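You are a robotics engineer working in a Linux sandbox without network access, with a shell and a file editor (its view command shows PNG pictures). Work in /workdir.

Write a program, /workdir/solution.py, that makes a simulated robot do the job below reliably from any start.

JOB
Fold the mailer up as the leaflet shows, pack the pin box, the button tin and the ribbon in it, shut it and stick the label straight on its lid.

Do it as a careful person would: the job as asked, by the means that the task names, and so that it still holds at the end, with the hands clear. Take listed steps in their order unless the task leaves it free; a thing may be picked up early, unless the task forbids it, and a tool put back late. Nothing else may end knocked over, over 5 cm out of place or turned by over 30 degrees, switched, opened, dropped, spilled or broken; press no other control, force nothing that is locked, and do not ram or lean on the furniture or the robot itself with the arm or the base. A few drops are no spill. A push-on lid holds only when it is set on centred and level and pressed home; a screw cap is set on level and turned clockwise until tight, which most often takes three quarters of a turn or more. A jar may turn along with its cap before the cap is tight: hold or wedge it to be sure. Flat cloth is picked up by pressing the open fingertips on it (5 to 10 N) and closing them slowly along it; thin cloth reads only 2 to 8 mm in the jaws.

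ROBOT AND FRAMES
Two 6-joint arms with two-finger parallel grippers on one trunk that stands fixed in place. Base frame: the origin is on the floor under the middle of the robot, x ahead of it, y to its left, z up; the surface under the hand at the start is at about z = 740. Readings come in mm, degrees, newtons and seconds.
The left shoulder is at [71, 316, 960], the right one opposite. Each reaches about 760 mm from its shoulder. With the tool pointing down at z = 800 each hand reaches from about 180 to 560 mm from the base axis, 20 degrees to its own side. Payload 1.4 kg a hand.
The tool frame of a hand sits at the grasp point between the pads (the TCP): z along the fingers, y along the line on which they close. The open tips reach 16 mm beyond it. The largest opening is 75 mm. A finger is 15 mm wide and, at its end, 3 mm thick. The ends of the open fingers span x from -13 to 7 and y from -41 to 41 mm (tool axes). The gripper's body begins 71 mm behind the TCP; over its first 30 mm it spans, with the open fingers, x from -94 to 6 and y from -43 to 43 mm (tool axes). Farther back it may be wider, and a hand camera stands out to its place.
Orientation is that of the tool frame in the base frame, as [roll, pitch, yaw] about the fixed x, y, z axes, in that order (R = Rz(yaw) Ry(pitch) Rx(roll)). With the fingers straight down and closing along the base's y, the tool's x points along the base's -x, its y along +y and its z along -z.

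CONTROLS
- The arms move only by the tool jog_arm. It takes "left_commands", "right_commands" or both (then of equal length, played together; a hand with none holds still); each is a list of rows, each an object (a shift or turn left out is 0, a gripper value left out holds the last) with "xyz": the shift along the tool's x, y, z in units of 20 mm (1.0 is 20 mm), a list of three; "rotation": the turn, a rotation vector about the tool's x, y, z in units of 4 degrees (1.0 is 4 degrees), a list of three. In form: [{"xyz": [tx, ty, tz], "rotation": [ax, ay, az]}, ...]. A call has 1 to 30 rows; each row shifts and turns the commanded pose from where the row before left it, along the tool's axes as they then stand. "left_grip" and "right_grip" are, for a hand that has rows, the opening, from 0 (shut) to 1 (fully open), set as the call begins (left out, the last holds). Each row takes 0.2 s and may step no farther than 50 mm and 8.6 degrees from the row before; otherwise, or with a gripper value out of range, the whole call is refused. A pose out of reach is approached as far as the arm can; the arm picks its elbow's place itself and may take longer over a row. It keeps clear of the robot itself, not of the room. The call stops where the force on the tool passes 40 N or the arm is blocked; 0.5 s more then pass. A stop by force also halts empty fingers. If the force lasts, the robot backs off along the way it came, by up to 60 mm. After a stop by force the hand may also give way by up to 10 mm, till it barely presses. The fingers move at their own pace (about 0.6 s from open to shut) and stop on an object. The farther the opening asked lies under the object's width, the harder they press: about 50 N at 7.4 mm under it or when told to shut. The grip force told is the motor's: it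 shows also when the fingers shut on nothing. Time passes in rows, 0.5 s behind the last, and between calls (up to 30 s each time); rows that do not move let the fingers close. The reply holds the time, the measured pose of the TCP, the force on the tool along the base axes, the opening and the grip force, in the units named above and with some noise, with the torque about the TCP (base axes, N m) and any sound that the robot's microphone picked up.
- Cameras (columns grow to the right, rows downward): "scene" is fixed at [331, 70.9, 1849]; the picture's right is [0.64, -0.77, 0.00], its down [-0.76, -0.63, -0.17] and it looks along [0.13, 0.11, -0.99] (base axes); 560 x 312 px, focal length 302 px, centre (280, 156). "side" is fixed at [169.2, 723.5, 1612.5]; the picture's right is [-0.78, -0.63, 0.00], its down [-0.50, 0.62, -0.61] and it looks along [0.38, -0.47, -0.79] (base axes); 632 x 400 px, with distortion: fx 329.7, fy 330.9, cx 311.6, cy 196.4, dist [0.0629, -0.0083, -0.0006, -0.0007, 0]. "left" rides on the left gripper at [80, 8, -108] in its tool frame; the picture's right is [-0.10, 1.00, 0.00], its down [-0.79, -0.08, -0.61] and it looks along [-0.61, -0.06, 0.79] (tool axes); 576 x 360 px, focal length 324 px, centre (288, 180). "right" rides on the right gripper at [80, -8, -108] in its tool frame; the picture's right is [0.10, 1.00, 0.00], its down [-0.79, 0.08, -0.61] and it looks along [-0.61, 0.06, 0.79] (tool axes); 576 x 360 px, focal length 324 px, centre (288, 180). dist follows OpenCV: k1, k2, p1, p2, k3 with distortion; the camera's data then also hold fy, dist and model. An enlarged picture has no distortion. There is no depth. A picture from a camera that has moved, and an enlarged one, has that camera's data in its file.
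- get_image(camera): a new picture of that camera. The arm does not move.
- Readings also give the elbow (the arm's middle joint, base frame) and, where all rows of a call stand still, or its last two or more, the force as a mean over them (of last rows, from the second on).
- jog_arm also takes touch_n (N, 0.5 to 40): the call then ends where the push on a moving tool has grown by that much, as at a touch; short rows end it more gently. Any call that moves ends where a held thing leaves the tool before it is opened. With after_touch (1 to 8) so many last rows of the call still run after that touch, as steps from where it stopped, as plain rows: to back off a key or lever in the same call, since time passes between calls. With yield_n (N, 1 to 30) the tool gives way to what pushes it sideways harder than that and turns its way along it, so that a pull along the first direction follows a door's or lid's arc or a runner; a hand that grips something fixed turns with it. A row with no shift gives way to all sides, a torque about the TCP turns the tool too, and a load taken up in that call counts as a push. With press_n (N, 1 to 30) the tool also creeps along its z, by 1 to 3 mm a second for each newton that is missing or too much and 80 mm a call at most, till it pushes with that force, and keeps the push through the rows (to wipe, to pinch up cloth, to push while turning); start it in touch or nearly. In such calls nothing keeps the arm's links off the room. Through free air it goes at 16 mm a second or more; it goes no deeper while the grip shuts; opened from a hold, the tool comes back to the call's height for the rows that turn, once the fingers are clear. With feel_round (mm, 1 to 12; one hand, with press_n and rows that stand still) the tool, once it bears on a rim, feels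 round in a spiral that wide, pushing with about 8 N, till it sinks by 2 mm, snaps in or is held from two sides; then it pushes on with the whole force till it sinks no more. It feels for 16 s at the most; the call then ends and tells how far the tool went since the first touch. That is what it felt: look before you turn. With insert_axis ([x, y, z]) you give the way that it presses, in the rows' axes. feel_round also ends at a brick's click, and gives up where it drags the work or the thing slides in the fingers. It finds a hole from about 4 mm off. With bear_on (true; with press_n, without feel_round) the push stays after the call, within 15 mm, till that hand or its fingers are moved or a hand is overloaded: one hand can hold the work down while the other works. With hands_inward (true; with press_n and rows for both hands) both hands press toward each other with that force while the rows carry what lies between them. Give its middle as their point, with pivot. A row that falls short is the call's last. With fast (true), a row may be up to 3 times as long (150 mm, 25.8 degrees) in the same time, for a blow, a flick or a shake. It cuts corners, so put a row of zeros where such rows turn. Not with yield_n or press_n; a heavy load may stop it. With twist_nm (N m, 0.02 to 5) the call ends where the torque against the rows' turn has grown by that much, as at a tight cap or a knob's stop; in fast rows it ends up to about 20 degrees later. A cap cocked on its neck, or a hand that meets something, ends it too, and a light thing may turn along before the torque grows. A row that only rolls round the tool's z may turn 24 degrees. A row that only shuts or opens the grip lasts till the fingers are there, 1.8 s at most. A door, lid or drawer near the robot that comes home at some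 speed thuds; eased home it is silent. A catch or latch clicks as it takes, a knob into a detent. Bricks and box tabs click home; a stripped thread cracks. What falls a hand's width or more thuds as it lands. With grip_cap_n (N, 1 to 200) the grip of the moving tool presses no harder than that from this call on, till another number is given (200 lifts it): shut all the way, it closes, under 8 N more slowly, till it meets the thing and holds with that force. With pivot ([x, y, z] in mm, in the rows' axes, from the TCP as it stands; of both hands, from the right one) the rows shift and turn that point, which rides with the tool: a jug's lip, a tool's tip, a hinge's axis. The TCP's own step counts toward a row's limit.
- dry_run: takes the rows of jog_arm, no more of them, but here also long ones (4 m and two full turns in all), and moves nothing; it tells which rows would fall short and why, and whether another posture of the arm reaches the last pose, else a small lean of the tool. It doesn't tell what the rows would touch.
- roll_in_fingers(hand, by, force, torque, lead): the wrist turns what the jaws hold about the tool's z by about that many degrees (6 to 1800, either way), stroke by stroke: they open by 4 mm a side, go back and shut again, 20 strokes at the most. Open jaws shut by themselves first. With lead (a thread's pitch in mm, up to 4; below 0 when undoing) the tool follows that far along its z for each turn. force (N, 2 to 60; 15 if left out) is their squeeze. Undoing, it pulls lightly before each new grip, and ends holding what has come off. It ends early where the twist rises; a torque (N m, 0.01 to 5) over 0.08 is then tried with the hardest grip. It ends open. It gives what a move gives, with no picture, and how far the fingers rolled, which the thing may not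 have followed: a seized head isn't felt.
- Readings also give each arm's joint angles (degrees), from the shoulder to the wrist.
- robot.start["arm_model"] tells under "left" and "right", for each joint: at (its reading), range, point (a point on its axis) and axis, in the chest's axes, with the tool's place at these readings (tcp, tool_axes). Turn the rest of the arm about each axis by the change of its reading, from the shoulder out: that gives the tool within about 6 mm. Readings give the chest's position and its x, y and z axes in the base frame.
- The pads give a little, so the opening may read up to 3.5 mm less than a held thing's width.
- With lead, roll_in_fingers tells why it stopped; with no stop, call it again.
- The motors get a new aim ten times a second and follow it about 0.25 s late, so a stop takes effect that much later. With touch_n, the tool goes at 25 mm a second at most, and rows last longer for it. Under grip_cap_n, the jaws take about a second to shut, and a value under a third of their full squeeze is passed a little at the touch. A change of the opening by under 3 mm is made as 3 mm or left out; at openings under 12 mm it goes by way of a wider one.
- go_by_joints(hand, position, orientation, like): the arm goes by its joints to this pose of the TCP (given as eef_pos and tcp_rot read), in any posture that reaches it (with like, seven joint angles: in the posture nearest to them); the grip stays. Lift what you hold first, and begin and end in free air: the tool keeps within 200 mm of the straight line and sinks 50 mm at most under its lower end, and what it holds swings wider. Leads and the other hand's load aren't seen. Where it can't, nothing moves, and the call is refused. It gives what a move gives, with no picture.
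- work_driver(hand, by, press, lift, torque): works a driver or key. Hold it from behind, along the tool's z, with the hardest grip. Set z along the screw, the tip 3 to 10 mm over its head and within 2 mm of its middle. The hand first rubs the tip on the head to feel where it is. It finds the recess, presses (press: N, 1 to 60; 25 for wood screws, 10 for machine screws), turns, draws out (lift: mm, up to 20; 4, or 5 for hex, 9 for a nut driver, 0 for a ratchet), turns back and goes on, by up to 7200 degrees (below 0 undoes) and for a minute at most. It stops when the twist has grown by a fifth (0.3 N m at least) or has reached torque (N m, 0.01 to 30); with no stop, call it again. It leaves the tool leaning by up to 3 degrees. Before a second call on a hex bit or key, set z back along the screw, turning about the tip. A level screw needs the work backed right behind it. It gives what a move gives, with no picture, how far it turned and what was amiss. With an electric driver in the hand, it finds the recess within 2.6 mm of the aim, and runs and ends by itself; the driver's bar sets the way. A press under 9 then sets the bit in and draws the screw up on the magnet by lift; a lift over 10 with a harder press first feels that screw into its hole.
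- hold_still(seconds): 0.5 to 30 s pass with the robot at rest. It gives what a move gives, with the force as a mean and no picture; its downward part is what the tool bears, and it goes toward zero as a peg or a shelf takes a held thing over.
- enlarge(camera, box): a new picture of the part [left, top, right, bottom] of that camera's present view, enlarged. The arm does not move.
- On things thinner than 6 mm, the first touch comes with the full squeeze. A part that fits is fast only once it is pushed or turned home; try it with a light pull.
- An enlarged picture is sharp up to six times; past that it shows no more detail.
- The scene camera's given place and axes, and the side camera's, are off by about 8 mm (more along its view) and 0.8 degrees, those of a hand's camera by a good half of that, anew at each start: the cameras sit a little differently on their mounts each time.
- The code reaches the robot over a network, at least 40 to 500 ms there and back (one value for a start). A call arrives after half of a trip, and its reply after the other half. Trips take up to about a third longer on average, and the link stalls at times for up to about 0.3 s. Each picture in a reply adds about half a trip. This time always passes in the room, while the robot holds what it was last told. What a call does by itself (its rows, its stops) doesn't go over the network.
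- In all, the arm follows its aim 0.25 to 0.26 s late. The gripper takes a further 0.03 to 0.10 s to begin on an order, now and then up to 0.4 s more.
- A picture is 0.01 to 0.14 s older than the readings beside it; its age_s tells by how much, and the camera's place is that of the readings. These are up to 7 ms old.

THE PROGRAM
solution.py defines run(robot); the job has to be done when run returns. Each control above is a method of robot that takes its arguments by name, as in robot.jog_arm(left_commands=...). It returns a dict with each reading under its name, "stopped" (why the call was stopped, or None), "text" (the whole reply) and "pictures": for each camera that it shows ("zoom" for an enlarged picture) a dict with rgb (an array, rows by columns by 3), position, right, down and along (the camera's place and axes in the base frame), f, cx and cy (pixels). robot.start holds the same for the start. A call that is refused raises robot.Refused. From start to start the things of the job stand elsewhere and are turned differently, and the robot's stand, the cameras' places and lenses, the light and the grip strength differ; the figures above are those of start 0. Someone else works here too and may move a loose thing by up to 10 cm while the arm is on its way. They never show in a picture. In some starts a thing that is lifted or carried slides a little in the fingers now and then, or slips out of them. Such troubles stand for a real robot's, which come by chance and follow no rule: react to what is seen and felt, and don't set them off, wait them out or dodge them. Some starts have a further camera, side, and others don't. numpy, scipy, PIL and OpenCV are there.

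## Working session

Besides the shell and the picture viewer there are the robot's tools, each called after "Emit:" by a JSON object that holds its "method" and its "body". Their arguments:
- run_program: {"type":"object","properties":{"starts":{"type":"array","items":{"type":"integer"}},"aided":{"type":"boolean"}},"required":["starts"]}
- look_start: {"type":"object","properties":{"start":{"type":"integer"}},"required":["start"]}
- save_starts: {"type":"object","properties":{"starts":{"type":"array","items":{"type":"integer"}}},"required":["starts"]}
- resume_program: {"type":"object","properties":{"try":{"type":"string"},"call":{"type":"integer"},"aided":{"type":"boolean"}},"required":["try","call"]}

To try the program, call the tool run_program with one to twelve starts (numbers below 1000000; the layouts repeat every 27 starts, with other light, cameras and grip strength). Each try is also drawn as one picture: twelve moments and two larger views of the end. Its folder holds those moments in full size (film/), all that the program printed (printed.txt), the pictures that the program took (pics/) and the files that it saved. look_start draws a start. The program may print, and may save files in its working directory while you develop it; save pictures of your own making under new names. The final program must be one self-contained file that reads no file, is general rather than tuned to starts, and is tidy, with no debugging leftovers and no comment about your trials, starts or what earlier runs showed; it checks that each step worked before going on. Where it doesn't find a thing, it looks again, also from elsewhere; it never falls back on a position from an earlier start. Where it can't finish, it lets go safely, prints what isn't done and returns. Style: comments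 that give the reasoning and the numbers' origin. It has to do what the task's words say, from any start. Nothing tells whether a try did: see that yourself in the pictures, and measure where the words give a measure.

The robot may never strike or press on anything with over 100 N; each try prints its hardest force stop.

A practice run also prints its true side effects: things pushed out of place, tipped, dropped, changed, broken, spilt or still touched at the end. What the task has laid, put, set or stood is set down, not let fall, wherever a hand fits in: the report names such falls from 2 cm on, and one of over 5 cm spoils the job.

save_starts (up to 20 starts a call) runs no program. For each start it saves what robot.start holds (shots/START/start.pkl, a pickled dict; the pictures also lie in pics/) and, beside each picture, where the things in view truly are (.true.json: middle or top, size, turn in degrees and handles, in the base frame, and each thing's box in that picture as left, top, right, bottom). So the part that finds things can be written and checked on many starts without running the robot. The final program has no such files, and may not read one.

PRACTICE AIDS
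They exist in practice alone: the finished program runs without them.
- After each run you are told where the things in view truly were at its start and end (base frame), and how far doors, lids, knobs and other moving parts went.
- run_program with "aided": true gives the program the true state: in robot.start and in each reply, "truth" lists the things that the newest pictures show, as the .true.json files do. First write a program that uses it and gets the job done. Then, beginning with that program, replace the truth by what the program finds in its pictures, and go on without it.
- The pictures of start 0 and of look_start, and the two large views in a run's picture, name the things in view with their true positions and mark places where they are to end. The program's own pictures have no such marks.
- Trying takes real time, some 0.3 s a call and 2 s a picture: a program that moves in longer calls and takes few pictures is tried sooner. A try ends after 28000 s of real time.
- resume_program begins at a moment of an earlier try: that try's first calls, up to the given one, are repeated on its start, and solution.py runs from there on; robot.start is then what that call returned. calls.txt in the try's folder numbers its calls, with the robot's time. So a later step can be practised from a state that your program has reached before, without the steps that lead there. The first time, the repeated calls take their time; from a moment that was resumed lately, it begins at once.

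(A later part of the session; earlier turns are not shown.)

```bash
cd /workdir && cat src/base.py src/arm.py
```

```text
import functools
import itertools
import re

import numpy as np
import cv2
from scipy import ndimage
from scipy.optimize import least_squares
from scipy.spatial import cKDTree
from scipy.spatial.transform import Rotation as Rot

X, Y, Z = np.eye(3)


class Trouble(Exception):
    """A step that could not be done; the text says which."""


# ---------------------------------------------------------------------------------------------- geometry

def vec(*a):
    return np.array(a, float)


def unit(a):
    a = np.asarray(a, float)
    return a / np.linalg.norm(a)


def sin(deg):
    return np.sin(np.radians(deg))


def cos(deg):
    return np.cos(np.radians(deg))


def heading(v):
    return np.degrees(np.arctan2(v[1], v[0]))


def wrap(deg, period=360):
    return (deg + period / 2) % period - period / 2


def turn(axis, deg):
    return cv2.Rodrigues(unit(axis) * np.radians(deg))[0]


def rotvec(R):
    return Rot.from_matrix(R).as_rotvec()


def pose(p, R=np.eye(3)):
    T = np.eye(4)
    T[:3, :3], T[:3, 3] = R, p
    return T


def nudge(x):
    """A small pose change from six numbers: mm and a rotation vector in degrees."""
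    return pose(x[:3], cv2.Rodrigues(np.radians(x[3:6]))[0])


def inv(T):
    return pose(-T[:3, :3].T @ T[:3, 3], T[:3, :3].T)


def apply(T, pts):
    return np.asarray(pts, float) @ T[:3, :3].T + T[:3, 3]


def shifted(T, by):
    return pose(T[:3, 3] + by, T[:3, :3])


def about(point, axis, deg):
    R = turn(axis, deg)
    return pose(point - R @ np.asarray(point, float), R)


def axes(z, x=None, y=None):
    """Tool axes with the fingers along z, and x or y as near as can be to the given one."""
    z = unit(z)
    x = np.cross(y, z) if x is None else np.asarray(x, float)
    x = unit(x - z * (z @ x))
    return np.column_stack([x, np.cross(z, x), z])


def between(A, B, t):
    R = A[:3, :3] @ cv2.Rodrigues(t * rotvec(A[:3, :3].T @ B[:3, :3]))[0]
    return pose(A[:3, 3] + t * (B[:3, 3] - A[:3, 3]), R)


def gap(A, B):
    return np.linalg.norm(A[:3, 3] - B[:3, 3]), np.degrees(np.linalg.norm(rotvec(A[:3, :3].T @ B[:3, :3])))


def cross(a, b):
    """np.cross for rows of three, without its overhead."""
    return a[..., [1, 2, 0]] * b[..., [2, 0, 1]] - a[..., [2, 0, 1]] * b[..., [1, 2, 0]]


class Chain:
    """The arm's six joints, from robot.start["arm_model"] (its third entry is a dummy)."""
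    REAL = [0, 1, 3, 4, 5, 6]
    # Rough masses (kg) of upper arm, forearm, the two wrist links and the gripper of an arm this size.
    MASS = np.triu(np.tile([1.2, 1.0, 0.45, 0.35, 0.6], (6, 1)), -1)

    def __init__(self, model, chest):
        self.q0 = np.array(model['at'])[self.REAL]
        self.axis = np.array([unit(a) for a in np.array(model['axis'])[self.REAL]])
        self.point = np.array(model['point'])[self.REAL] + chest
        self.lo, self.hi = np.array(model['range'])[self.REAL].T
        self.tool = pose(np.array(model['tcp']) + chest, Rot.from_matrix(np.array(model['tool_axes']).T).as_matrix())
        self.K = np.array([[[0, -a[2], a[1]], [a[2], 0, -a[0]], [-a[1], a[0], 0]] for a in self.axis])
        self.KK = self.K @ self.K

    def joints(self, q):
        """Tool pose, and each joint's axis and point, at these angles."""
        a = np.radians(q - self.q0)[:, None, None]
        Rs = np.eye(3) + np.sin(a) * self.K + (1 - np.cos(a)) * self.KK
        R, t, ax, pt = np.eye(3), np.zeros(3), [], []
        for Ri, w, p in zip(Rs, self.axis, self.point):
            ax.append(R @ w)
            pt.append(R @ p + t)
            R = R @ Ri
            t = pt[-1] - R @ p
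        return pose(t, R) @ self.tool, np.array(ax), np.array(pt)

    def fk(self, q):
        return self.joints(q)[0]

    def weight(self, q):
        """Torque of the arm's own weight on each joint (N m)."""
        T, ax, pt = self.joints(q)
        middles = np.vstack([(pt[1:4] + pt[2:5]) / 2, pt[5], apply(T, [-44, 0, -90])])
        lever = self.MASS @ middles - self.MASS.sum(1)[:, None] * pt
        return 9.81e-3 * (cross(lever, -Z) * ax).sum(1)

    def ik(self, T, q, lever=200):
        """Joint angles for T near q, and what is left of the error (mm; a turn counts at this lever)."""
        q, last = np.array(q, float), np.inf
        for i in range(40):
            F, ax, pt = self.joints(q)
            e = np.r_[T[:3, 3] - F[:3, 3], lever * cv2.Rodrigues(T[:3, :3] @ F[:3, :3].T)[0].ravel()]
            left = np.linalg.norm(e)
            if left < 0.05 or (i > 8 and left > 0.995 * last):
                break
            last = left
            J = np.vstack([cross(ax, F[:3, 3] - pt).T, lever * ax.T])
            damp = lever ** 2 / 400 * np.eye(6)
            dq = np.degrees(np.linalg.solve(J.T @ J + damp, J.T @ e))
            pinned = ((q <= self.lo) & (dq < 0)) | ((q >= self.hi) & (dq > 0))
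            if pinned.any():
                J[:, pinned] = 0
                dq = np.degrees(np.linalg.solve(J.T @ J + damp, J.T @ e))
            q = np.clip(q + dq * min(1, 25 / (np.abs(dq).max() + 1e-9)), self.lo, self.hi)
        return q, left


# ---------------------------------------------------------------------------------------------- the arms

TIP = 16.0                                      # the fingertips lie this far beyond the TCP
FLEX = vec(0, 0.05, 0.05, 0.75, 0.55, 0)        # degrees that each joint sags, unseen by its motor, per N m of weight
GIVE = vec(0.06, 0.06, 0.06, 0.42, 0.42, 0.42)  # the same per N m of push, from pressing a fingertip on the table
STICK = vec(0.28, 0.65, 0.45, 0.38, 0.40, 0.45)  # degrees by which friction lets each joint trail its aim
STIFF = vec(80, 80, 80, 10, 10, 10)             # N m per radian between a joint and its aim


class Arm:
    """One arm. Poses are those of the point between the fingertips, where it truly is (see calibrate)."""

    def __init__(self, name, start):
        self.name = name
        self.side = 1 if name == 'right' else -1
        self.chain = Chain(start['arm_model'][name], np.array(start['chest position']))
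        self.offset = np.zeros(6)               # error of each motor's zero, degrees
        self.read(start)
        self.mount = inv(self.reading) @ Picture(start['pictures'][name]).T
        self.grip = 1.0
        self.contact = np.zeros(3)              # where the hand pushes, from between the fingertips in tool axes
        self.resync()

    def read(self, reply):
        n = self.name
        self.reading = pose(reply[n + '_eef_pos'], Rot.from_euler('xyz', reply[n + '_tcp_rot'], degrees=True).as_matrix())
        self.q = self.chain.ik(self.reading, np.array(reply[n + '_joint angles'])[Chain.REAL])[0]
        self.force = np.array(reply.get(n + '_mean force', reply[n + '_force']))
        self.width = reply[n + '_width']

    def resync(self):
        """The robot takes its present pose as its aim at the start and after a stop."""
        self.sent, self.aim_q, self.lead = self.reading.copy(), self.q.copy(), np.zeros(6)
        self.wanted = self.q.copy()
        self.push = np.zeros(3)                 # force that the fingertips are to put on what they touch, N

    def bend(self, q):
        return self.offset + FLEX * self.chain.weight(q)

    def tool(self, q):
        return self.chain.fk(q + self.bend(q))

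    def tips(self, q):
        return self.tool(q) @ pose(TIP * Z)

    @property
    def torque(self):
        """What the joints put on the things touched, from how far they trail their aims (N m)."""
        return STIFF * np.radians(self.wanted - self.q)

    @property
    def felt(self):
        """The force that the fingertip puts on what it touches. The joints with the least friction count most."""
        T, ax, pt = self.chain.joints(self.q)
        doubt = STIFF * np.radians(STICK)
        return np.linalg.lstsq(cross(ax, apply(T, TIP * Z + self.contact) - pt) / 1000 / doubt[:, None], self.torque / doubt, rcond=None)[0]

    @property
    def now(self):
        return self.tips(self.q - GIVE * self.torque)

    @property
    def aim(self):
        return self.tips(self.aim_q)

    def follow(self, T, q, lever=200):
        """Motor angles near q that put the fingertips at T, and the error left."""
        true, left = self.chain.ik(T @ pose(-TIP * Z), q + self.bend(q), lever)
        return true - self.bend(true - self.offset), left

    def solve(self, T):
        """As follow, but from any posture; joints at their very ends count as error."""
        best = None
        for seed in [self.aim_q] + [vec(self.aim_q[0], 30, 85, 35, 90, roll) for roll in (0, 85, -85)]:
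            q, left = self.follow(T, seed)
            left += max(0, 1.5 - self.room(q))
            if best is None or left < best[1]:
                best = q, left
            if left < 0.5:
                break
        return best

    def room(self, q):
        return np.min(np.r_[q - self.chain.lo, self.chain.hi - q])

    def path(self, way, mm, deg):
        """Motor angles, row by row, along straight lines through the poses of way."""
        out, A, q = [], self.aim, self.aim_q
        for B in way:
            d, a = gap(A, B)
            n = max(1, int(np.ceil(max(d / mm, a / deg) - 1e-6)))
            for i in range(n):
                q, left = self.follow(between(A, B, (i + 1) / n), q)
                if left > 6:
                    raise Trouble(f'the {self.name} arm cannot reach {B[:3, 3].round()}')
                out.append(q)
            A = B
        return out

    def row(self, q, fast=False):
        """The jog row toward q. Each joint is aimed ahead by its friction, in the way that it last moved."""
        if len(q) > 6:
            q, self.push = q[:6], q[6:]
        self.lead = np.clip(self.lead + 6 * (q - self.aim_q), -STICK, STICK)
        self.aim_q = q
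        return self.send(fast)

    def strained(self, q, push, contact):
        """The angles to aim the soft joints at, so that they stand at q and push with that force."""
        T, ax, pt = self.chain.joints(q)
        return q + cross(ax, apply(T, TIP * Z + contact) - pt) @ push / 1000 * (np.degrees(1 / STIFF) + GIVE)

    def send(self, fast=False):
        self.wanted = self.strained(self.aim_q, self.push, self.contact)
        T = self.chain.fk(np.clip(self.wanted + self.lead, self.chain.lo + 0.3, self.chain.hi - 0.3))
        d, a = gap(self.sent, T)
        T = between(self.sent, T, min(1, (3 if fast else 1) / max(d / 49.5, a / 8.5, 0.1)))
        D, self.sent = inv(self.sent) @ T, T
        return {'xyz': (D[:3, 3] / 20).tolist(), 'rotation': (np.degrees(rotvec(D[:3, :3])) / 4).tolist()}


class Body:
    """Both arms and the cameras."""

    def __init__(self, robot):
        self.robot = robot
        self.left, self.right = Arm('left', robot.start), Arm('right', robot.start)
        self.arms = (self.left, self.right)
        self.heard = ''

    def other(self, arm):
        return self.left if arm is self.right else self.right

    def take(self, reply):
        for arm in self.arms:
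            arm.read(reply)
        self.heard += ''.join(line for line in reply['text'].splitlines() if 'sound' in line.lower())
        return reply

    def play(self, paths, **options):
        """Run the paths {arm: motor angles} together. Card that springs out of the jaws stops a call; then go on."""
        n, first = max(map(len, paths.values())), 0
        while first < n:
            args, last = dict(options), min(n, first + 30)
            for arm, path in paths.items():
                args[arm.name + '_commands'] = [arm.row(path[min(i, len(path) - 1)], options.get('fast')) for i in range(first, last)]
                args[arm.name + '_grip'] = arm.grip
            reply = self.take(self.robot.jog_arm(**args))
            slipped = re.search(r'row (\d+).*held thing', reply['text'])
            if slipped:
                self.anchor(*self.arms)
                paths = {arm: paths.get(arm, [arm.aim_q]) for arm in self.arms}
                last, n = first + int(slipped.group(1)) - 1, n + 1
            elif reply['stopped'] or 'out of reach' in reply['text']:
                for arm in self.arms if reply['stopped'] else paths:
                    arm.resync()
                raise Trouble('an arm was stopped on its way')
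            first = last

    def anchor(self, *arms):
        """After a stop the robot aims at wherever it was just then. Rows are relative, so give it a known aim."""
        for arm in arms:
            arm.sent = arm.reading
            self.take(self.robot.go_by_joints(hand=arm.name, position=arm.sent[:3, 3].tolist(), like=np.insert(arm.q, 2, 0).tolist(),
                                              orientation=Rot.from_matrix(arm.sent[:3, :3]).as_euler('xyz', degrees=True).tolist()))

    def move(self, arm, *way, mm=25, deg=6, **options):
        return self.play({arm: arm.path(way, mm, deg)}, **options)

    def shift(self, arm, by, **options):
        return self.move(arm, shifted(arm.aim, by), **options)

    def rise(self, arm, height):
        """Straight up to this height over the table; where a joint ends, the wrist leans instead."""
        T, path = arm.aim, [arm.aim_q]
        for z in np.arange(T[2, 3] + 25, TABLE + height + 25, 25):
            path.append(arm.follow(shifted(T, (min(z, TABLE + height) - T[2, 3]) * Z), path[-1], lever=40)[0])
        return len(path) == 1 or self.play({arm: path[1:]})

    def press(self, arm, force, rows=4):
        """Ease the push of the fingertips over to this force (a vector, N)."""
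        start, out = arm.push, []
        for t in np.arange(1, rows + 1) / rows:
            arm.push = start + t * (force - start)
            out.append(arm.send())
        self.take(self.robot.jog_arm(**{arm.name + '_commands': out}))

    def set_grip(self, arm, width, **options):
        arm.grip = float(np.clip(width / 75, 0, 1))
        self.play({arm: [arm.aim_q] * 4}, **options)

    def wait(self, seconds=0.5):
        self.take(self.robot.hold_still(seconds=seconds))

    def settle(self, *arms, within=0.8):
        """In free air: work off what friction has left between the fingertips and their aim."""
        for _ in range(5):
            off = [arm for arm in arms if gap(arm.now, arm.aim)[0] > within]
            if not off:
                return
            for arm in off:
                miss = arm.aim_q - arm.q
                back = (miss * arm.lead < 0) & (np.abs(miss) > 0.07)
                arm.lead = np.clip(np.where(back, 0.8 * STICK * np.sign(miss), arm.lead + miss), -2.5, 2.5)
            self.take(self.robot.jog_arm(**{arm.name + '_commands': [arm.send(), {}] for arm in off}))

    def swing(self, arm, T):
        """Rows to T through free air: the fingertips go straight, and the wrist turns the way its joints allow."""
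        q1, left = arm.solve(T)
        if left > 6:
            raise Trouble(f'the {arm.name} arm cannot reach {T[:3, 3].round()}')
        q0, p0, p1 = arm.aim_q, arm.aim[:3, 3], T[:3, 3]
        n = int(max(np.linalg.norm(p1 - p0) / 32, np.abs(q1 - q0).max() / 5.5, gap(arm.aim, T)[1] / 6)) + 1
        out = []
        for t in np.arange(1, n + 1) / n:
            q = q0 + t * (q1 - q0)
            straight, left = arm.follow(pose(p0 + t * (p1 - p0), arm.tips(q)[:3, :3]), q)
            out.append(straight if left < 30 else q)
        return out + [q1]

    def fly(self, arm, T):
        return self.play({arm: self.swing(arm, T)})

    def look(self, camera, box=None):
        """A new picture; that of a hand camera carries the calibrated place of its camera."""
        arm = {'left': self.left, 'right': self.right}.get(camera)
        if box is None:
            pic = Picture(self.robot.get_image(camera=camera)['pictures'][camera])
        else:
            pic = Picture(self.robot.enlarge(camera=camera, box=[int(round(b)) for b in box])['pictures']['zoom'])
        if arm:
            pic.q = arm.q.copy()
            pic.T = arm.tool(arm.q) @ arm.mount
        return pic
```

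```bash
cd /workdir && cat src/shape.py src/see.py src/box.py src/fit.py
```

```text
# ---------------------------------------------------------------------------------------------- room that an arm takes
# Measured from pictures of one hand taken by the other. Tool axes, from the fingertips, in mm.

FINGER_BACK = vec(0, 24, 44, 55, 68)        # distance behind the tip,
FINGER_HEEL = vec(-6, -26, -48, -62, -94)   # where its sloping edge lies there (the straight one is at x = 6),
FINGER_THICK = vec(3, 6.5, 12, 16, 22)      # and how thick it is
PLATE = np.array([[x, y, z] for x in (-94, -44, 6) for y in (-43, 0, 43) for z in (-87, -104)])
LENS = vec(85, 0, -133)
AXLE = vec(-44, 0, -133)                    # the last joint's axis, where the camera's stalk sits on it
WRIST = vec(-44, 0, -182)


def outside(*beyond):
    """Distance from a solid, given how far points lie beyond each of its faces; below zero inside."""
    b = np.array(beyond)
    return np.sqrt((np.maximum(b, 0) ** 2).sum(0)) + np.minimum(b.max(0), 0)


class Shape:
    """An arm in one posture: wedges for the fingers, a slab for their rails and balls for the rest."""

    def __init__(self, arm, q, width):
        T, _, joint = arm.chain.joints(q + arm.offset)
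        self.T, self.width = T @ pose(TIP * Z), width
        lens, axle, wrist = apply(self.T, [LENS - 8 * arm.side * Y, AXLE, WRIST])
        runs = [(lens, lens, 1, 17), (axle, lens, 8, 7), (axle, wrist, 3, 33), (joint[4], 1.35 * joint[4] - 0.35 * wrist, 2, 39),
                (joint[3], joint[3], 1, 44), (joint[3], joint[2], 7, 36), (joint[2], joint[1], 5, 42)]
        self.balls = np.vstack([np.linspace(a, b, n) for a, b, n, _ in runs])
        self.radii = np.concatenate([np.full(n, r) for _, _, n, r in runs])

    def corners(self):
        fingers = [np.c_[x + 0 * FINGER_BACK, s * (self.width / 2 + FINGER_THICK), -FINGER_BACK] for x in (FINGER_HEEL, 6) for s in (1, -1)]
        return apply(self.T, np.vstack(fingers + [PLATE]))

    def from_fingers(self, pts):
        x, y, z = apply(inv(self.T), pts).T
        y = np.abs(y) - self.width / 2
        return outside(np.maximum(-y, y - np.interp(-z, FINGER_BACK, FINGER_THICK)), np.maximum(z, -87 - z),
                       np.maximum(x - 6, 0.65 * (np.interp(-z, FINGER_BACK, FINGER_HEEL) - x)))

    def from_rest(self, pts):
        x, y, z = apply(inv(self.T), pts).T
        balls = np.sqrt(np.maximum((pts ** 2).sum(1)[:, None] + (self.balls ** 2).sum(1) - 2 * pts @ self.balls.T, 0)) - self.radii
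        return np.minimum(outside(np.abs(x + 44) - 50, np.abs(y) - 43, np.abs(z + 95.5) - 8.5), balls.min(1))

    def points(self):
        corners = self.corners()
        return np.vstack([corners, self.balls]), np.r_[np.zeros(len(corners)), self.radii]

    def from_arm(self, other):
        return min((np.minimum(a.from_fingers(pts), a.from_rest(pts)) - radii).min()
                   for a, (pts, radii) in ((self, other.points()), (other, self.points())))

    def from_trunk(self):
        """The trunk's front and top, as found with dry runs."""
        pts, radii = self.points()
        return (outside(pts[:, 0] - 170, pts[:, 2] - 865) - radii).min()


# ---------------------------------------------------------------------------------------------- pictures

TABLE = 740.0
CARD = 3.0


class Picture:
    def __init__(self, data):
        self.rgb, self.f, self.centre = data['rgb'], data['f'], vec(data['cx'], data['cy'])
        R = Rot.from_matrix(np.column_stack([data['right'], data['down'], data['along']])).as_matrix()
        self.T = pose(data['position'], R)
        self.size = vec(*self.rgb.shape[1::-1])

    def pixels(self, pts):
        p = apply(inv(self.T), pts)
        return self.centre + self.f * p[..., :2] / np.maximum(p[..., 2:], 1)

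    def rays(self, px):
        px = np.asarray(px, float)
        return np.concatenate([(px - self.centre) / self.f, np.ones(px.shape[:-1] + (1,))], -1)

    def on_level(self, px, z):
        d = self.rays(px) @ self.T[:3, :3].T
        return self.T[:3, 3] + d * (z - self.T[2, 3]) / np.minimum(d[..., 2:], -0.02)

    def tealness(self):
        """Over 0.2 on the card, under -0.1 on the wood, in light and in shadow."""
        im = cv2.GaussianBlur(self.rgb.astype(np.float32), (0, 0), 0.7)
        return ((im[..., 1] + im[..., 2]) / 2 - im[..., 0]) / (im.mean(2) + 15), im

    def card_edges(self):
        """Points (to a fraction of a pixel) where card borders on wood: there the red is half way up."""
        t, im = self.tealness()
        k = np.ones((5, 5), np.uint8)
        near = (cv2.dilate(np.uint8(t > 0.2), k) & cv2.dilate(np.uint8((t < -0.05) & (im.mean(2) > 70)), k)) > 0
        hi, lo = cv2.dilate(im[..., 0], k), cv2.erode(im[..., 0], k)
        s, out = im[..., 0] - (hi + lo) / 2, []
        for dy, dx in ((0, 1), (1, 0)):
            cut = np.s_[:s.shape[0] - dy, :s.shape[1] - dx]
            a, b = s[cut], s[dy:, dx:]
            y, x = np.nonzero((a * b < 0) & near[cut] & (np.abs(a - b) > 0.12 * (hi - lo)[cut]))
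            w = a[y, x] / (a[y, x] - b[y, x])
            out.append(np.c_[x + dx * w + 0.5, y + dy * w + 0.5])
        return np.vstack(out)

    def edges(self):
        """Rays to where teal card borders on anything redder (there the red is half way up), and which way that lies."""
        t, im = self.tealness()
        k, red = np.ones((5, 5), np.uint8), im[..., 0]
        hi, lo = cv2.dilate(red, k), cv2.erode(red, k)
        near = (cv2.dilate(t, k) > 0.25) & (cv2.erode(t, k) < 0.4 * cv2.dilate(t, k)) & (hi - lo > 18)
        slope = np.dstack([ndimage.gaussian_filter(red, 1.3, order=order) for order in ((0, 1), (1, 0))])
        s, px, normals = red - (hi + lo) / 2, [], []
        for dy, dx in ((0, 1), (1, 0)):
            cut = np.s_[:s.shape[0] - dy, :s.shape[1] - dx]
            a, b = s[cut], s[dy:, dx:]
            y, x = np.nonzero((a * b < 0) & (near & (np.abs(slope[..., dy]) > np.abs(slope[..., dx])))[cut] & (np.abs(a - b) > 0.12 * (hi - lo)[cut]))
            w = a[y, x] / (a[y, x] - b[y, x])
            px.append(np.c_[x + dx * w + 0.5, y + dy * w + 0.5])
            normals.append(slope[y, x] / np.linalg.norm(slope[y, x], axis=1, keepdims=True))
        px, normals = np.vstack(px), np.vstack(normals)
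        some = np.random.default_rng(0).permutation(len(px))[:900]
        return self.rays(px[some]), normals[some]


# ---------------------------------------------------------------------------------------------- the blank
# The mailer's frame: origin on the table under the middle of the floor panel, x (u) to the right along the long
# side, y (v) toward the lid, z up. The cut was measured from pictures of the flat blank, in mm.

def quarter(cu, cv, r, a0, a1):
    return [(cu + r * cos(a), cv + r * sin(a)) for a in np.linspace(a0, a1, 7)]


def mirrored(half):
    return half + [(-u, v) for u, v in half[::-1]]


EAR = [(90.5, 52.3), (131, 52.9), (134.6, 56.6), (134.6, 92.2), (110, 106.6), (90.5, 107.9)]
WING = [(82.6, 112.8), (97.7, 116.6), (109.3, 124), (122.6, 137.3), (133.8, 152.8), (133.8, 179.7), (82.6, 197.4)]
FLAP = [(77.3, 205)] + quarter(55.3, 237, 22, 0, 90)
FRONT = quarter(0, -110, 10, 90, 0) + [(90.5, -110)]
SIDE = [(90.5, 49.6), (155, 50.4), (155, 46.3), (220.2, 43.2)]
OUTLINE = mirrored(FRONT + [(u, -v) for u, v in EAR[::-1] + SIDE] + SIDE[::-1] + EAR + [(90.5, 110.5), (82.6, 110.5)]
                   + WING + [(82.6, 205)] + FLAP)
SLOT = [(84.3, -11), (89.3, -11), (89.3, 11), (84.3, 11)]


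class Blank:
    """Signed distance from the flat blank's outline, and fits of pictures to it."""
    FINE, CORNER = 3, vec(320, 200)

    def __init__(self):
        mask = np.zeros((560 * self.FINE, 640 * self.FINE), np.uint8)
        for shape, value in ((OUTLINE, 1), (SLOT, 0), ([(-u, v) for u, v in SLOT], 0)):
            cv2.fillPoly(mask, [np.int32((np.array(shape) + self.CORNER) * self.FINE * 16 + 0.5)], value, shift=4)
        inside, outside = (cv2.distanceTransform(m, cv2.DIST_L2, cv2.DIST_MASK_PRECISE) for m in (mask, 1 - mask))
        self.field = cv2.GaussianBlur(outside - inside + 0.5, (0, 0), 1) / self.FINE

    def distance(self, pts):
        return ndimage.map_coordinates(self.field, ((pts[:, :2] + self.CORNER) * self.FINE).T[::-1], output=float, order=1, mode='nearest')

    def misfit(self, camera, rays):
        """How far edge rays pass the outline (of the card's top or bottom face), in mm as seen from 250 mm."""
        d, o = rays @ camera[:3, :3].T, camera[:3, 3]
        reach = [(z - o[2]) / np.minimum(d[:, 2:], -0.05) for z in (CARD, 0)]
        return np.minimum(*[self.distance(o + d * t) for t in reach]) * 250 / reach[0][:, 0]

    def find(self, pic):
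        """The blank's pose from a picture that shows most of it, and the share of edge points that agree."""
        n, parts, stats, _ = cv2.connectedComponentsWithStats(np.uint8(pic.tealness()[0] > 0.2))
        edges = pic.card_edges()
        if n < 2 or len(edges) < 50:
            return None, 0
        card = np.uint8(parts == 1 + np.argmax(stats[1:, 4]))
        edges = edges[cv2.dilate(card, np.ones((7, 7), np.uint8))[tuple(np.int32(edges).T[::-1])] > 0]
        pts = pic.on_level(edges, TABLE + CARD)[::max(1, len(edges) // 400)]
        middle = pic.on_level(np.argwhere(card)[::5, ::-1] + 0.5, TABLE + CARD).mean(0)
        best = None
        for yaw in range(0, 360, 20):
            x = np.r_[(middle - turn(Z, yaw) @ vec(0, 55, 0))[:2], yaw]      # the area's middle is at v = 55
            for scale in (15, 3):
                fit = least_squares(lambda x: self.distance(apply(inv(on_table(*x)), pts)), x, loss='cauchy', f_scale=scale, max_nfev=20)
                x = fit.x
            if best is None or fit.cost < best.cost:
                best = fit
        return on_table(*best.x), np.mean(np.abs(best.fun) < 4)

    def place_camera(self, camera, rays):
        """The camera pose (in the mailer's frame) near the given one that fits best, and the share that agrees."""
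        x = np.zeros(6)
        for scale in (12, 4, 1.5, 0.5):
            x = least_squares(lambda x: np.r_[self.misfit(camera @ nudge(x), rays), x * vec(1, 1, 1, 3, 3, 3) * scale / 40],
                              x, loss='cauchy', f_scale=scale, x_scale=[4, 4, 4, 1, 1, 1], max_nfev=25).x
        return camera @ nudge(x), np.abs(self.misfit(camera @ nudge(x), rays)) < 1


def on_table(x, y, yaw):
    return pose(vec(x, y, TABLE), turn(Z, yaw))


# ---------------------------------------------------------------------------------------------- calibration

TIP_CORNERS = np.array([[5.3, -39, 15.5], [5.3, 39, 15.5]])     # of the open fingers, toward the camera; tool axes


def fingertips(pics, mount):
    """Where the two open fingertips show. They alone stay dark in all pictures of a hand."""
    green = np.percentile([p.rgb[..., 1] for p in pics], 80, axis=0).astype(np.float32)
    c = apply(inv(mount), TIP_CORNERS)
    out = []
    for x, y in np.int32(pics[0].centre + pics[0].f * c[:, :2] / c[:, 2:]):
        cut = cv2.resize(green[y - 40:y + 50, x - 45:x + 45], None, fx=4, fy=4, interpolation=cv2.INTER_CUBIC)
        level = (np.percentile(cut, 2) + np.median(cut[:80])) / 2
        n, parts, stats, _ = cv2.connectedComponentsWithStats(np.uint8(cut < level))
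        if n < 2:
            return None
        rows, cols = np.nonzero(parts == 1 + np.argmax(stats[1:, 4]))
        top = rows < rows.min() + 8
        out.append([x - 45 + (cols[top].mean() + 0.5) / 4, y - 40 + (rows[top].mean() + 0.5) / 4])
    return np.array(out)


def adjust(blank, views, M):
    """Fit the blank's pose and each arm's motor zeros and camera mount to views {arm: pictures of the flat blank}."""
    seen, tips = {}, {}
    for arm, pics in views.items():
        tips[arm], seen[arm] = fingertips(pics, arm.mount), []
        for pic in pics:
            rays = pic.rays(pic.card_edges())
            rays = rays[::max(1, len(rays) // 350)]
            if len(rays) < 100:
                continue
            camera, good = blank.place_camera(inv(M) @ pic.T, rays)
            if good.mean() > 0.6:
                # What the view tells about its camera's pose, as a weight; play in the joints limits it.
                J = np.array([blank.misfit(camera @ nudge(e), rays[good]) - blank.misfit(camera @ nudge(-e), rays[good])
                              for e in 0.1 * np.eye(6)]).T / 0.2 / 0.6
                spread = np.linalg.inv(J.T @ J + 1e-4 * np.eye(6)) + np.diag(vec(0.5, 0.5, 0.5, 0.12, 0.12, 0.12) ** 2)
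                seen[arm].append((pic.q + FLEX * arm.chain.weight(pic.q), inv(camera), np.linalg.cholesky(np.linalg.inv(spread)).T))
        if len(seen[arm]) < 4:
            return None
    # Expected sizes of the errors, from the robot's description: motor zeros in degrees, then the mount.
    usual = vec(1, 0.7, 0.7, 1, 2.5, 1.5, 5, 5, 8, 0.5, 0.5, 0.5)

    def unpack(x):
        return M @ pose([x[0], x[1], 0], turn(Z, x[2])), x[3:].reshape(-1, 12) * usual

    def residuals(x):
        blank_pose, errors = unpack(x)
        out = [x[3:]]
        for (arm, views_of_arm), e in zip(seen.items(), errors):
            mount = arm.mount @ nudge(e[6:])
            for q, camera, weight in views_of_arm:
                D = camera @ inv(blank_pose) @ arm.chain.fk(q + e[:6]) @ mount
                out.append(weight @ np.r_[D[:3, 3], np.degrees(cv2.Rodrigues(D[:3, :3])[0].ravel())])
            if tips[arm] is not None:
                c, pic = apply(inv(mount), TIP_CORNERS), views[arm][0]
                out.append((pic.centre + pic.f * c[:, :2] / c[:, 2:] - tips[arm]).ravel() / 0.4)
        return np.concatenate(out)

    fit = least_squares(residuals, np.zeros(3 + 12 * len(seen)))
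    fit = least_squares(residuals, fit.x, loss='soft_l1', f_scale=2.5)
    M, errors = unpack(fit.x)
    return M, errors, np.sqrt(np.mean(fit.fun ** 2))


# ---------------------------------------------------------------------------------------------- the mailer

def rectangle(u0, u1, v0, v1):
    return [(u0, v0), (u1, v0), (u1, v1), (u0, v1)]


class Panel:
    """A stiff piece of the blank. It hangs on its parent by a crease that lies `at` mm along `out`."""

    def __init__(self, parent, out, at, shape):
        self.parent, self.out, self.at = parent, out, at
        self.hinge, self.axis = at * out + CARD / 2 * Z, np.cross(out, Z)
        self.shape = np.c_[shape, np.full(len(shape), CARD / 2)]
        self.length = np.ptp(self.shape @ self.axis)
        rim = [np.linspace(a, b, int(np.linalg.norm(b - a) / 5) + 1, endpoint=False) for a, b in zip(self.shape, np.roll(self.shape, -1, 0))]
        lo, hi = self.shape.min(0), self.shape.max(0)
        grid = [(u, v, CARD / 2) for u in np.arange(lo[0] + 6, hi[0], 8) for v in np.arange(lo[1] + 6, hi[1], 8)
                if cv2.pointPolygonTest(np.float32(shape), (u, v), True) > 3]
        self.points = np.vstack(rim + [np.reshape(grid, (-1, 3))])


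def cut_panels():
    panels = {'floor': Panel(None, Y, 0, rectangle(-93.3, 93.3, -49, 49)),
              'front wall': Panel('floor', -Y, 49, mirrored(FRONT[1:] + [(90.5, -49)])),
              'back wall': Panel('floor', Y, 49, rectangle(-90.5, 90.5, 49, 110.3)),
              'lid': Panel('back wall', Y, 110, rectangle(-82.6, 82.6, 110, 205)),
              'tuck flap': Panel('lid', Y, 205, mirrored(FLAP))}
    for name, s in (('right', 1), ('left', -1)):
        for part, parent, at, shape in (('front ear', 'front wall', 90, np.array(EAR) * [1, -1]), ('back ear', 'back wall', 90, EAR),
                                        ('lid wing', 'lid', 82.2, WING), ('outer wall', 'floor', 93.3, rectangle(93.3, 154.2, -50, 50)),
                                        ('wall top', name + ' outer wall', 154.2, rectangle(154.2, 161.2, -46.2, 46.2)),
                                        ('inner wall', name + ' wall top', 161.2, [(161.2, -46), (220.2, -43.2), (220.2, 43.2), (161.2, 46)])):
            panels[f'{name} {part}'] = Panel(parent, s * X, at, np.array(shape) * [s, 1])
    return panels


PANELS = cut_panels()


def on_side(name, side):
    return name if side > 0 else ' '.join({'right': 'left', 'left': 'right'}.get(word, word) for word in name.split())


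class Mailer:
    """Where the mailer stands (M) and how far each crease is folded, in degrees."""

    def __init__(self, M, angles=None):
        self.M, self.angles = M, dict(dict.fromkeys(PANELS, 0.0), **(angles or {}))
        self.frames = {}
        for name, panel in PANELS.items():
            self.frames[name] = self.frames[panel.parent] @ about(panel.hinge, panel.axis, self.angles[name]) if panel.parent else M

    def folded(self, angles, side=1):
        return Mailer(self.M, {**self.angles, **{on_side(name, side): deg for name, deg in angles.items()}}) if angles else self

    def points(self, names):
        return np.vstack([np.empty((0, 3))] + [apply(self.frames[n], PANELS[n].points) for n in names])


# ---------------------------------------------------------------------------------------------- seeing the folded mailer

class Rim:
    """Points along the blank's cut edges, each with its panel and the direction out of the card."""
    CORNER = vec(230, 120)

    def __init__(self):
        self.names = list(PANELS)
        self.map = np.full((390, 460), 255, np.uint8)       # the panel that each square mm belongs to
        for i, panel in enumerate(PANELS.values()):
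            cv2.fillPoly(self.map, [np.int32(panel.shape[:, :2] + self.CORNER + 0.5)], i)
        rows = []
        for shape in (OUTLINE, SLOT[::-1], [(-u, v) for u, v in SLOT]):
            for a, b in zip(np.array(shape), np.roll(shape, -1, 0)):
                n = round(np.linalg.norm(b - a) / 3)
                for p in a + np.outer((np.arange(n) + 0.5) / max(n, 1), b - a):
                    out = unit(b - a)[::-1] * [1, -1]
                    depth = [cv2.pointPolygonTest(np.float32(panel.shape[:, :2]), tuple(p - out), True) for panel in PANELS.values()]
                    rows.append([*p, CARD / 2, *out, 0, np.argmax(depth)])
        rows = np.array(rows)
        self.points, self.out, self.panel = rows[:, :3], rows[:, 3:6], rows[:, 6].astype(int)
        self.carries = np.eye(len(PANELS), dtype=bool)      # [panel, crease]: does that crease move the panel?
        for i, panel in enumerate(list(PANELS.values())[1:], 1):
            self.carries[i] |= self.carries[self.names.index(panel.parent)]

    def seen(self, mailer, eye):
        """Where a teal face ends as seen from eye: points, the direction away from the teal, and their panels."""
        frames = np.array(list(mailer.frames.values()))
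        F = frames[self.panel]
        P, out = np.einsum('nij,nj->ni', F[:, :3, :3], self.points) + F[:, :3, 3], np.einsum('nij,nj->ni', F[:, :3, :3], self.out)
        facing, cut = ((eye - P) * F[:, :3, 2]).sum(1, keepdims=True), ((eye - P) * out).sum(1, keepdims=True)
        front = F[:, :3, 2] * np.where(facing > 0, 1, -1)
        away = (np.abs(facing) * out - cut * front) / np.hypot(facing, cut)
        # Where the brown cut shows, teal card behind it ends there too.
        brown = cut[:, 0] > 0.5 * np.abs(facing[:, 0])
        P, away, panel = (np.concatenate([a, b[brown]]) for a, b in ((P + front * CARD / 2, P - front * CARD / 2), (away, -away), (self.panel,) * 2))
        free = np.ones(len(P), bool)
        for i, back in enumerate(map(inv, frames)):
            p, e = apply(back, P) - CARD / 2 * Z, apply(back, eye) - CARD / 2 * Z
            behind = np.flatnonzero((p[:, 2] * np.sign(e[2]) < -2) & (panel != i))
            hit = (p[behind] + (e - p[behind]) * p[behind, 2:] / (p[behind, 2:] - e[2]))[:, :2] + self.CORNER + 0.5
            free[behind] &= self.map[tuple(np.int32(np.clip(hit, 0, (459, 389))).T[::-1])] != i
        return P[free], away[free], panel[free]

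    def fit(self, guess, doubts, pics, start=None, scales=(24, 14, 8, 4, 2, 1.2)):
        """Move the mailer, its creases and the cameras till the rim lies on the edges seen.

        doubts are the expected errors of guess: x, y, yaw, tipping about the back wall's crease, then each crease.
        Gives the mailer, the cameras' poses and how many edge points agree."""
        n = len(doubts)
        spread = np.concatenate([doubts] + [pic.doubts for pic in pics])
        x = np.zeros(len(spread))
        x[:n] = 0 if start is None else start
        for scale in np.repeat(scales, 3):
            M = shifted(guess.M @ pose(0 * Z, turn(Z, x[2])), vec(x[0], x[1], 0)) @ about(49 * Y, X, -x[3])
            mailer = Mailer(M, {name: guess.angles[name] + change for name, change in zip(self.names[1:], x[4:n])})
            hinges = [(M[:3, 3], Z), (apply(M, 49 * Y), -M[:3, 0])]
            hinges += [(apply(F, PANELS[name].hinge), F[:3, :3] @ PANELS[name].axis) for name, F in list(mailer.frames.items())[1:]]
            at, axis = map(np.array, zip(*hinges))
            A, b, agree, cameras = np.diag(spread ** -2), -x * spread ** -2, 0, []
            for k, pic in enumerate(pics):
                own = slice(n + 6 * k, n + 6 * k + 6)
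                cameras.append(pic.T @ nudge(x[own]))
                R, eye = cameras[k][:3, :3], cameras[k][:3, 3]
                P, away, panel = self.seen(mailer, eye)
                c, m = (P - eye) @ R, away @ R
                rays, normals = pic.edges
                depth, weight = c[:, 2].mean(), 6 + 2 * scale
                tree = cKDTree(np.c_[depth * c[:, :2] / c[:, 2:], weight * m[:, :2] / np.linalg.norm(m[:, :2], axis=1, keepdims=True)])
                far, i = tree.query(np.c_[depth * rays[:, :2], weight * normals])
                miss = (m[i] * (c[i] - rays * c[i, 2:])).sum(1)
                J = np.zeros((len(i), len(x)))
                J[:, :2] = away[i, :2]
                J[:, 2:n] = np.radians((cross(axis, P[i, None] - at) * away[i, None]).sum(2))
                J[:, 4:n] *= self.carries[panel[i], 1:]
                J[:, own] = -np.c_[m[i], np.radians(cross(c[i], m[i]))]
                trust = (far < 3 + 2.5 * scale) / (1 + (miss / scale) ** 2) ** 2
                # Neighbouring points share their errors, so each counts for a fraction only.
                JW = J.T * trust / (2 + 1.2 * scale) ** 2
                A, b, agree = A + JW @ J, b - JW @ miss, agree + trust.sum()
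            x += np.linalg.solve(A, b)
        return mailer, cameras, agree


RIM = Rim()
```

```bash
cd /workdir && cat src/plan.py src/cal.py src/work.py
```

```text
# ---------------------------------------------------------------------------------------------- keeping clear

class Space:
    """What one arm has to keep clear of. Its fingers, but nothing else of it, may meet the panels named in touch."""

    def __init__(self, things, mailer, touch=(), other=None):
        self.things, self.other = things, other
        # Card that lies flat counts as table.
        self.card, self.touched = (pts[pts[:, 2] > TABLE + 5] for pts in map(mailer.points, (set(PANELS) - set(touch), touch)))

    def margins(self, shape):
        """Room to spare in mm, beyond what the errors of each kind of obstacle call for."""
        pts, radii = shape.points()
        behind = (shape.T[:3, 3] - pts) @ shape.T[:3, 2]
        out = {'trunk': shape.from_trunk() - 3, 'table': (pts[:, 2] - radii - TABLE + np.interp(behind, [0, 70], [12, -3])).min()}
        if self.other:
            out['arm'] = shape.from_arm(self.other) - 8
        if len(self.things):
            out['things'] = min(shape.from_fingers(self.things).min(), shape.from_rest(self.things).min()) - 10
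        if len(self.card):
            out['card'] = min(shape.from_fingers(self.card).min() - 1, shape.from_rest(self.card).min() - 4)
        if len(self.touched):
            out['touched'] = shape.from_rest(self.touched).min() - 2
        return out

    def route(self, arm, goal, *widths):
        """Motor angles from the arm's aim to the goal: two random trees are grown till they meet, then cut short."""
        start, rng = arm.aim_q, np.random.default_rng(0)

        def spare_at(q):
            return min(self.margins(Shape(arm, q, widths[int(sweep(q - start) > sweep(q - goal))])).values())

        ends = [(q, min(spare_at(q), WIDE_BERTH) - 2) for q in (start, goal)]

        def free(a, b):
            n = int(sweep(b - a) / 12) + 1
            for i in rng.permutation(n):
                q = a + (b - a) * (i + 1) / n
                if spare_at(q) < min([WIDE_BERTH] + [spare + 0.08 * sweep(q - end) for end, spare in ends]):
                    return False
            return True

        trees, way = ([[start]], [[goal]]), [start, goal] if free(start, goal) else None
        for attempt in range(1500):
            if way:
                break
            mine, theirs = trees[attempt % 2], trees[1 - attempt % 2]
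            # Less of the second and third joints lifts the hand, and above the work there is mostly room.
            wish = start + (goal - start) * rng.uniform() + rng.normal(vec(0, -12, -8, 0, 0, 0), vec(20, 15, 20, 25, 25, 30))
            wish = np.clip(wish, arm.chain.lo + 4, arm.chain.hi - 4)
            branch = min(mine, key=lambda b: sweep(wish - b[-1]))
            q = branch[-1] + (wish - branch[-1]) * min(1, rng.uniform(30, 160) / sweep(wish - branch[-1]))
            if free(branch[-1], q):
                mine.append(branch + [q])
                link = min(theirs, key=lambda b: sweep(q - b[-1]))
                if free(q, link[-1]):
                    way = (mine[-1] + link[::-1])[::-1 if attempt % 2 else 1]
        if not way:
            raise Trouble(f'the {arm.name} arm finds no clear way')
        rows, i = [], 0
        while i < len(way) - 1:
            j = next(j for j in range(len(way) - 1, i, -1) if j == i + 1 or free(way[i], way[j]))
            n = int(max(sweep(way[j] - way[i]) / 36, np.abs(way[j] - way[i])[[0, 3, 4, 5]].sum() / 9)) + 1
            rows += list(np.linspace(way[i], way[j], n + 1)[1:])
            i = j
        return rows


WIDE_BERTH = 20


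def sweep(dq):
    """About how far the hand moves, in mm, when the joints turn by dq."""
    return np.linalg.norm(dq * vec(7, 7, 6, 4.5, 3.3, 2.2))


def rest_pose(arm):
    """High and to its own side, where the arm hides little of the table."""
    return pose(vec(200, -arm.side * 470, 1000), axes(-Z, x=-X))


def rest(body, *arms):
    for arm in arms:
        body.rise(arm, 170)
    body.play({arm: body.swing(arm, rest_pose(arm)) for arm in arms})


HAND = np.array([[95, 0, -135], [-98, 65, -62], [-98, -65, -62], [6, 65, -62], [6, -65, -62], [0, 41, 0], [0, -41, 0]])


def view_poses(arm, M, count):
    """Poses over the blank that show much of its outline, with the joints as unlike as can be."""
    rng, found = np.random.default_rng(0), []
    for _ in range(4000):
        T = pose(apply(M, rng.uniform([-130, -110, 80], [130, 110, 170])),
                 turn(Z, rng.uniform(-180, 180)) @ turn(np.r_[rng.normal(size=2), 0], rng.uniform(0, 48)) @ axes(-Z, x=-X))
        eye, sight = apply(T, [80, 0, -124]), T[:3, :3] @ vec(-0.45, 0, 0.89)
        hit = apply(inv(M), eye + sight * (TABLE - eye[2]) / sight[2])
        if sight[2] > -0.6 or np.hypot(hit[0], hit[1] - 40) > 100 or eye[2] < TABLE + 210 or apply(T, HAND[:5])[:, 2].min() < 860:
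            continue
        q, left = arm.solve(T)
        if left < 0.5 and arm.room(q) > 6:
            found.append((q, T))
            if len(found) == 80:
                break
    if len(found) < count:
        raise Trouble(f'the {arm.name} hand cannot get a view of the blank')
    qs = np.array([q for q, _ in found]) / vec(15, 15, 25, 20, 20, 60)
    chosen = [0]
    while len(chosen) < count:
        chosen.append(np.argmax(np.linalg.norm(qs[:, None] - qs[chosen], axis=2).min(1)))
    return [found[i][1] for i in sorted(chosen, key=lambda i: qs[i, 5])]


def calibrate(body, blank):
    """The readings are degrees off, the scene camera by centimetres. The flat blank is a known target for both."""
    rest(body, *body.arms)
    M, share = blank.find(body.look('scene'))
    views = {}
    for arm in body.arms:
        views[arm] = []
        for T in view_poses(arm, M, 9):
            body.fly(arm, T)
            body.wait()
            views[arm].append(body.look(arm.name))
        rest(body, arm)
    M, errors, rms = adjust(blank, views, M)
    for arm, e in zip(views, errors):
        arm.offset, arm.mount = arm.offset + e[:6], arm.mount @ nudge(e[6:])
    print('calibrated', M[:2, 3].round(1), round(heading(M[:, 0]), 1), round(rms, 2), errors.round(1))
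    return M


# ---------------------------------------------------------------------------------------------- strokes
# A stroke is written for the mailer's right side, in its frame, and mirrored for the left. Each comes in several
# variants (mostly ways to lean the hand), and the one is taken that the arm reaches with the most room.

def lean(toward, tilt, camera):
    """Tool axes: fingers down, the camera's side at one heading, and then the hand leaned toward another."""
    return turn(vec(-sin(toward), cos(toward), 0), tilt) @ axes(-Z, x=vec(cos(camera), sin(camera), 0))


class Key:
    """One moment of a stroke. The inner face of one fingertip (finger: its side of the tool's y) is at point."""

    def __init__(self, point, R, width, finger=0, push=(0, 0, 0), angles=None):
        self.point, self.R, self.width, self.finger, self.push, self.angles = vec(*point), R, width, finger, vec(*push), angles or {}

    def moved(self, by, **changes):
        key = Key(self.point + by, self.R, self.width, self.finger, self.push, self.angles)
        key.__dict__.update(changes)
        return key

    def back(self, mm):
        return self.moved(-mm * self.R[:, 2], push=0 * Z)

    def placed(self, M, side):
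        """The pose between the fingertips, the push, and where on the tool that acts."""
        flip, contact = vec(side, 1, 1), self.finger * self.width / 2 * Y
        T = pose(flip * (self.point - self.R @ contact), flip[:, None] * self.R * vec(1, side, 1))
        return M @ T, M[:3, :3] @ (flip * self.push), side * contact


class Stroke:
    """A variant of a stroke for one arm. make(**how) gives its keys; cost ranks it among the others."""

    def __init__(self, arm, side, make, how, cost, touch):
        self.arm, self.side, self.make, self.how, self.cost, self.touch = arm, side, make, how, cost, [on_side(name, side) for name in touch]
        self.shapes, self.why = None, {}

    @property
    def keys(self):
        return self.make(**self.how)


def variants(arms, make, touch, side=None, **ranges):
    """Strokes for all combinations of the ranges {name: {value: cost}}, the cheapest first."""
    out = [Stroke(arm, side or arm.side, make, dict(zip(ranges, values)), sum(r[v] for r, v in zip(ranges.values(), values)), touch)
           for arm in arms for values in itertools.product(*ranges.values())]
    return sorted(out, key=lambda stroke: stroke.cost)


def around(best, step, below, above, cost=1.0):
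    return {best + i * step: cost * abs(i) ** 1.3 for i in range(-below, above + 1)}


def crowding(spare):
    """Cost of having little room: none from 10 mm on, and steep where the model shows a touch."""
    return 0.4 * max(0, 10 - spare) + 2 * max(0, -spare)


class Bench:
    """The robot, the mailer and the things around it."""

    def __init__(self, body, mailer, things):
        self.body, self.mailer, self.things = body, mailer, things

    def shape(self, arm):
        return Shape(arm, arm.aim_q, 75 * arm.grip)

    def examine(self, stroke, least):
        """Find the stroke's postures and the room that they leave; give up once it is under least."""
        arm, stroke.shapes, stroke.why, q = stroke.arm, [], {}, None
        for key in stroke.keys:
            T, push, contact = key.placed(self.mailer.M, stroke.side)
            q, left = arm.solve(T) if q is None else arm.follow(T, q)
            found = {'reach': 2 * arm.room(q) - 3 - 3 * left}
            if found['reach'] >= least and np.linalg.norm(push) > 2:
                # The robot checks the posture that it is aimed at, which under a push lies far from the true one.
                aimed = arm.strained(q, push, contact)
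                stroke.shapes.append(Shape(arm, aimed - arm.offset, key.width))
                found['aim'] = min(stroke.shapes[-1].from_trunk() - 8, 2 * arm.room(aimed))
            if min(found.values()) >= least:
                stroke.shapes.append(Shape(arm, q, key.width))
                found.update(Space(self.things, self.mailer.folded(key.angles, stroke.side), stroke.touch).margins(stroke.shapes[-1]))
            stroke.why = {name: min(found.get(name, 99), stroke.why.get(name, 99)) for name in {*found, *stroke.why}}
            if min(found.values()) < least:
                break
        return min(stroke.why.values())

    def ranked(self, strokes, beside=(), count=1):
        """The best few of the strokes, with their scores, while the other arm passes through the shapes beside."""
        found = []
        for stroke in strokes:
            limit = found[count - 1][0] if len(found) >= count else 40
            if stroke.cost >= limit:
                break
            least = max(-8, np.interp(limit - stroke.cost, [0, 4, 52], [10, 0, -20]))
            spare = self.examine(stroke, least)
            for other in beside:
                if spare >= least:
                    stroke.why['arm'] = min([shape.from_arm(other) - 8 for shape in stroke.shapes] + [stroke.why.get('arm', 99)])
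                    spare = min(spare, stroke.why['arm'])
            if spare >= least:
                found = sorted(found + [(stroke.cost + crowding(spare), stroke)], key=lambda pair: pair[0])
        return found[:count]

    def choose(self, strokes, what, beside=()):
        found = self.ranked(strokes, beside)
        if not found:
            note('FAILED ' + what, *strokes[:4])
            raise Trouble(f'no hand has room to {what}')
        note(what, found[0][1])
        return found[0][1]

    def choose_pair(self, strokes, helpers, what):
        """A stroke, and one of helpers(stroke) for the other hand."""
        best = None
        for score, stroke in self.ranked(strokes, count=5):
            if best and score >= best[0] - 1:
                break
            for extra, helper in self.ranked(helpers(stroke), stroke.shapes):
                if not best or score + extra < best[0]:
                    best = score + extra, stroke, helper
        if not best:
            note('FAILED ' + what, *strokes[:4])
            raise Trouble(f'the hands have no room to {what}')
        note(what, *best[1:])
        return best[1:]

    def travel(self, arm, T, width):
        """Through free air to T, clear of everything known; the jaws go to width on the way."""
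        q, left = arm.solve(T)
        if left > 6:
            raise Trouble(f'the {arm.name} arm cannot reach {T[:3, 3].round()}')
        space = Space(self.things, self.mailer, other=self.shape(self.body.other(arm)))
        rows = space.route(arm, q, 75 * arm.grip, width)
        if abs(width - 75 * arm.grip) > 1 and len(rows) > 1:
            self.body.play({arm: rows[:len(rows) // 2]})
            rows = rows[len(rows) // 2:]
        arm.grip = width / 75
        self.body.play({arm: rows}, grip_cap_n=200)

    def rest(self, *arms):
        """High and to its own side, where an arm hides little and its camera sees the mailer between the fingers."""
        for arm in arms:
            place = vec(250, self.mailer.M[1, 3] / 2 - arm.side * 410, 1000)
            toward = heading(apply(self.mailer.M, 20 * Y) - place)
            T = pose(place, lean(toward, 10, toward + 180 + 4 * arm.side))
            if np.dot(gap(T, arm.aim), (1, 8)) > 60 or arm.grip < 1:
                self.travel(arm, T, 75)

    def close_up(self, camera, pts, margin=30):
        """An enlarged picture of these points, with its camera's calibrated place."""
        pic, arm = Picture(self.body.robot.start['pictures'][camera]), getattr(self.body, camera, None)
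        pic.T = arm.tool(arm.q) @ arm.mount if arm else self.scene
        px, pad = pic.pixels(pts), margin * pic.f / np.linalg.norm(pts.mean(0) - pic.T[:3, 3])
        half = pic.size * np.clip(((np.ptp(px, axis=0) / 2 + pad) / pic.size).max(), 1 / 12, 1 / 2)
        middle = np.clip((px.min(0) + px.max(0)) / 2, half, pic.size - half)
        zoom = self.body.look(camera, np.r_[middle - half, middle + half])
        zoom.T, zoom.doubts = pic.T, vec(2, 2, 2, 0.5, 0.5, 0.5) if arm else np.full(6, 1e-3)
        return zoom

    def survey(self, **folded):
        """Look at the mailer from above and from both sides. folded: other angles that a crease may well have."""
        self.rest(*self.body.arms)
        guess = self.mailer
        pics = [self.close_up(camera, guess.points(PANELS)) for camera in ('scene', 'left', 'right')]
        doubts = np.r_[15, 15, 6, 3, [25 if name in folded else 6 for name in RIM.names[1:]]]
        self.mailer = RIM.fit(guess, doubts, pics)[0]
        surveyed(self, guess, folded, pics)

    def begin(self, stroke, alone=False):
        """To the stroke's first key. The other arm, if it has nothing to do, makes room."""
        other = self.body.other(stroke.arm)
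        if not other.push.any():
            self.rest(other)
        key = stroke.keys[0]
        self.travel(stroke.arm, key.placed(self.mailer.M, stroke.side)[0], key.width)

    def rows(self, stroke, keys, mm, deg):
        arm = stroke.arm
        out, A, q, push = [], arm.aim, arm.aim_q, arm.push
        for key in keys:
            B, next_push, arm.contact = key.placed(self.mailer.M, stroke.side)
            d, a = gap(A, B)
            n = int(max(d / mm, a / deg, np.linalg.norm(next_push - push) / 5) * 0.999) + 1
            for t in np.arange(1, n + 1) / n:
                q, left = arm.follow(between(A, B, t), q)
                if left > 8:
                    raise Trouble(f'the {arm.name} arm cannot reach {B[:3, 3].round()}')
                out.append(np.r_[q, push + t * (next_push - push)])
            A, push = B, next_push
        return out

    def go(self, stroke, *keys, mm=15, deg=6, squeeze=0, **options):
        """Along straight lines through the keys, with the jaws as the first has them."""
        stroke.arm.grip = max(0, keys[0].width - squeeze) / 75
        self.body.play({stroke.arm: self.rows(stroke, keys, mm, deg)}, **options)

    def urge(self, stroke, *keys, most=14, **options):
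        """As go, against card that pushes back: what the push lacked at one key is added at the next."""
        last = keys[0].push
        for key in keys[1:]:
            push = key.push + self.felt(stroke) - last
            self.go(stroke, key.moved(0, push=push * most / max(most, np.linalg.norm(push))), **options)
            last = key.push

    def felt(self, stroke):
        return stroke.arm.felt @ self.mailer.M[:3, :3] * vec(stroke.side, 1, 1)

    def poise(self, stroke, *keys):
        """As go, but ending in free air and as exactly as the joints allow."""
        self.go(stroke, *keys)
        self.body.settle(stroke.arm)

    def fingertip(self, stroke, finger=0):
        """Where a fingertip is, in the stroke's own frame."""
        p = apply(stroke.arm.now, stroke.side * finger * stroke.arm.width / 2 * Y)
        return apply(inv(self.mailer.M), p) * vec(stroke.side, 1, 1)
```

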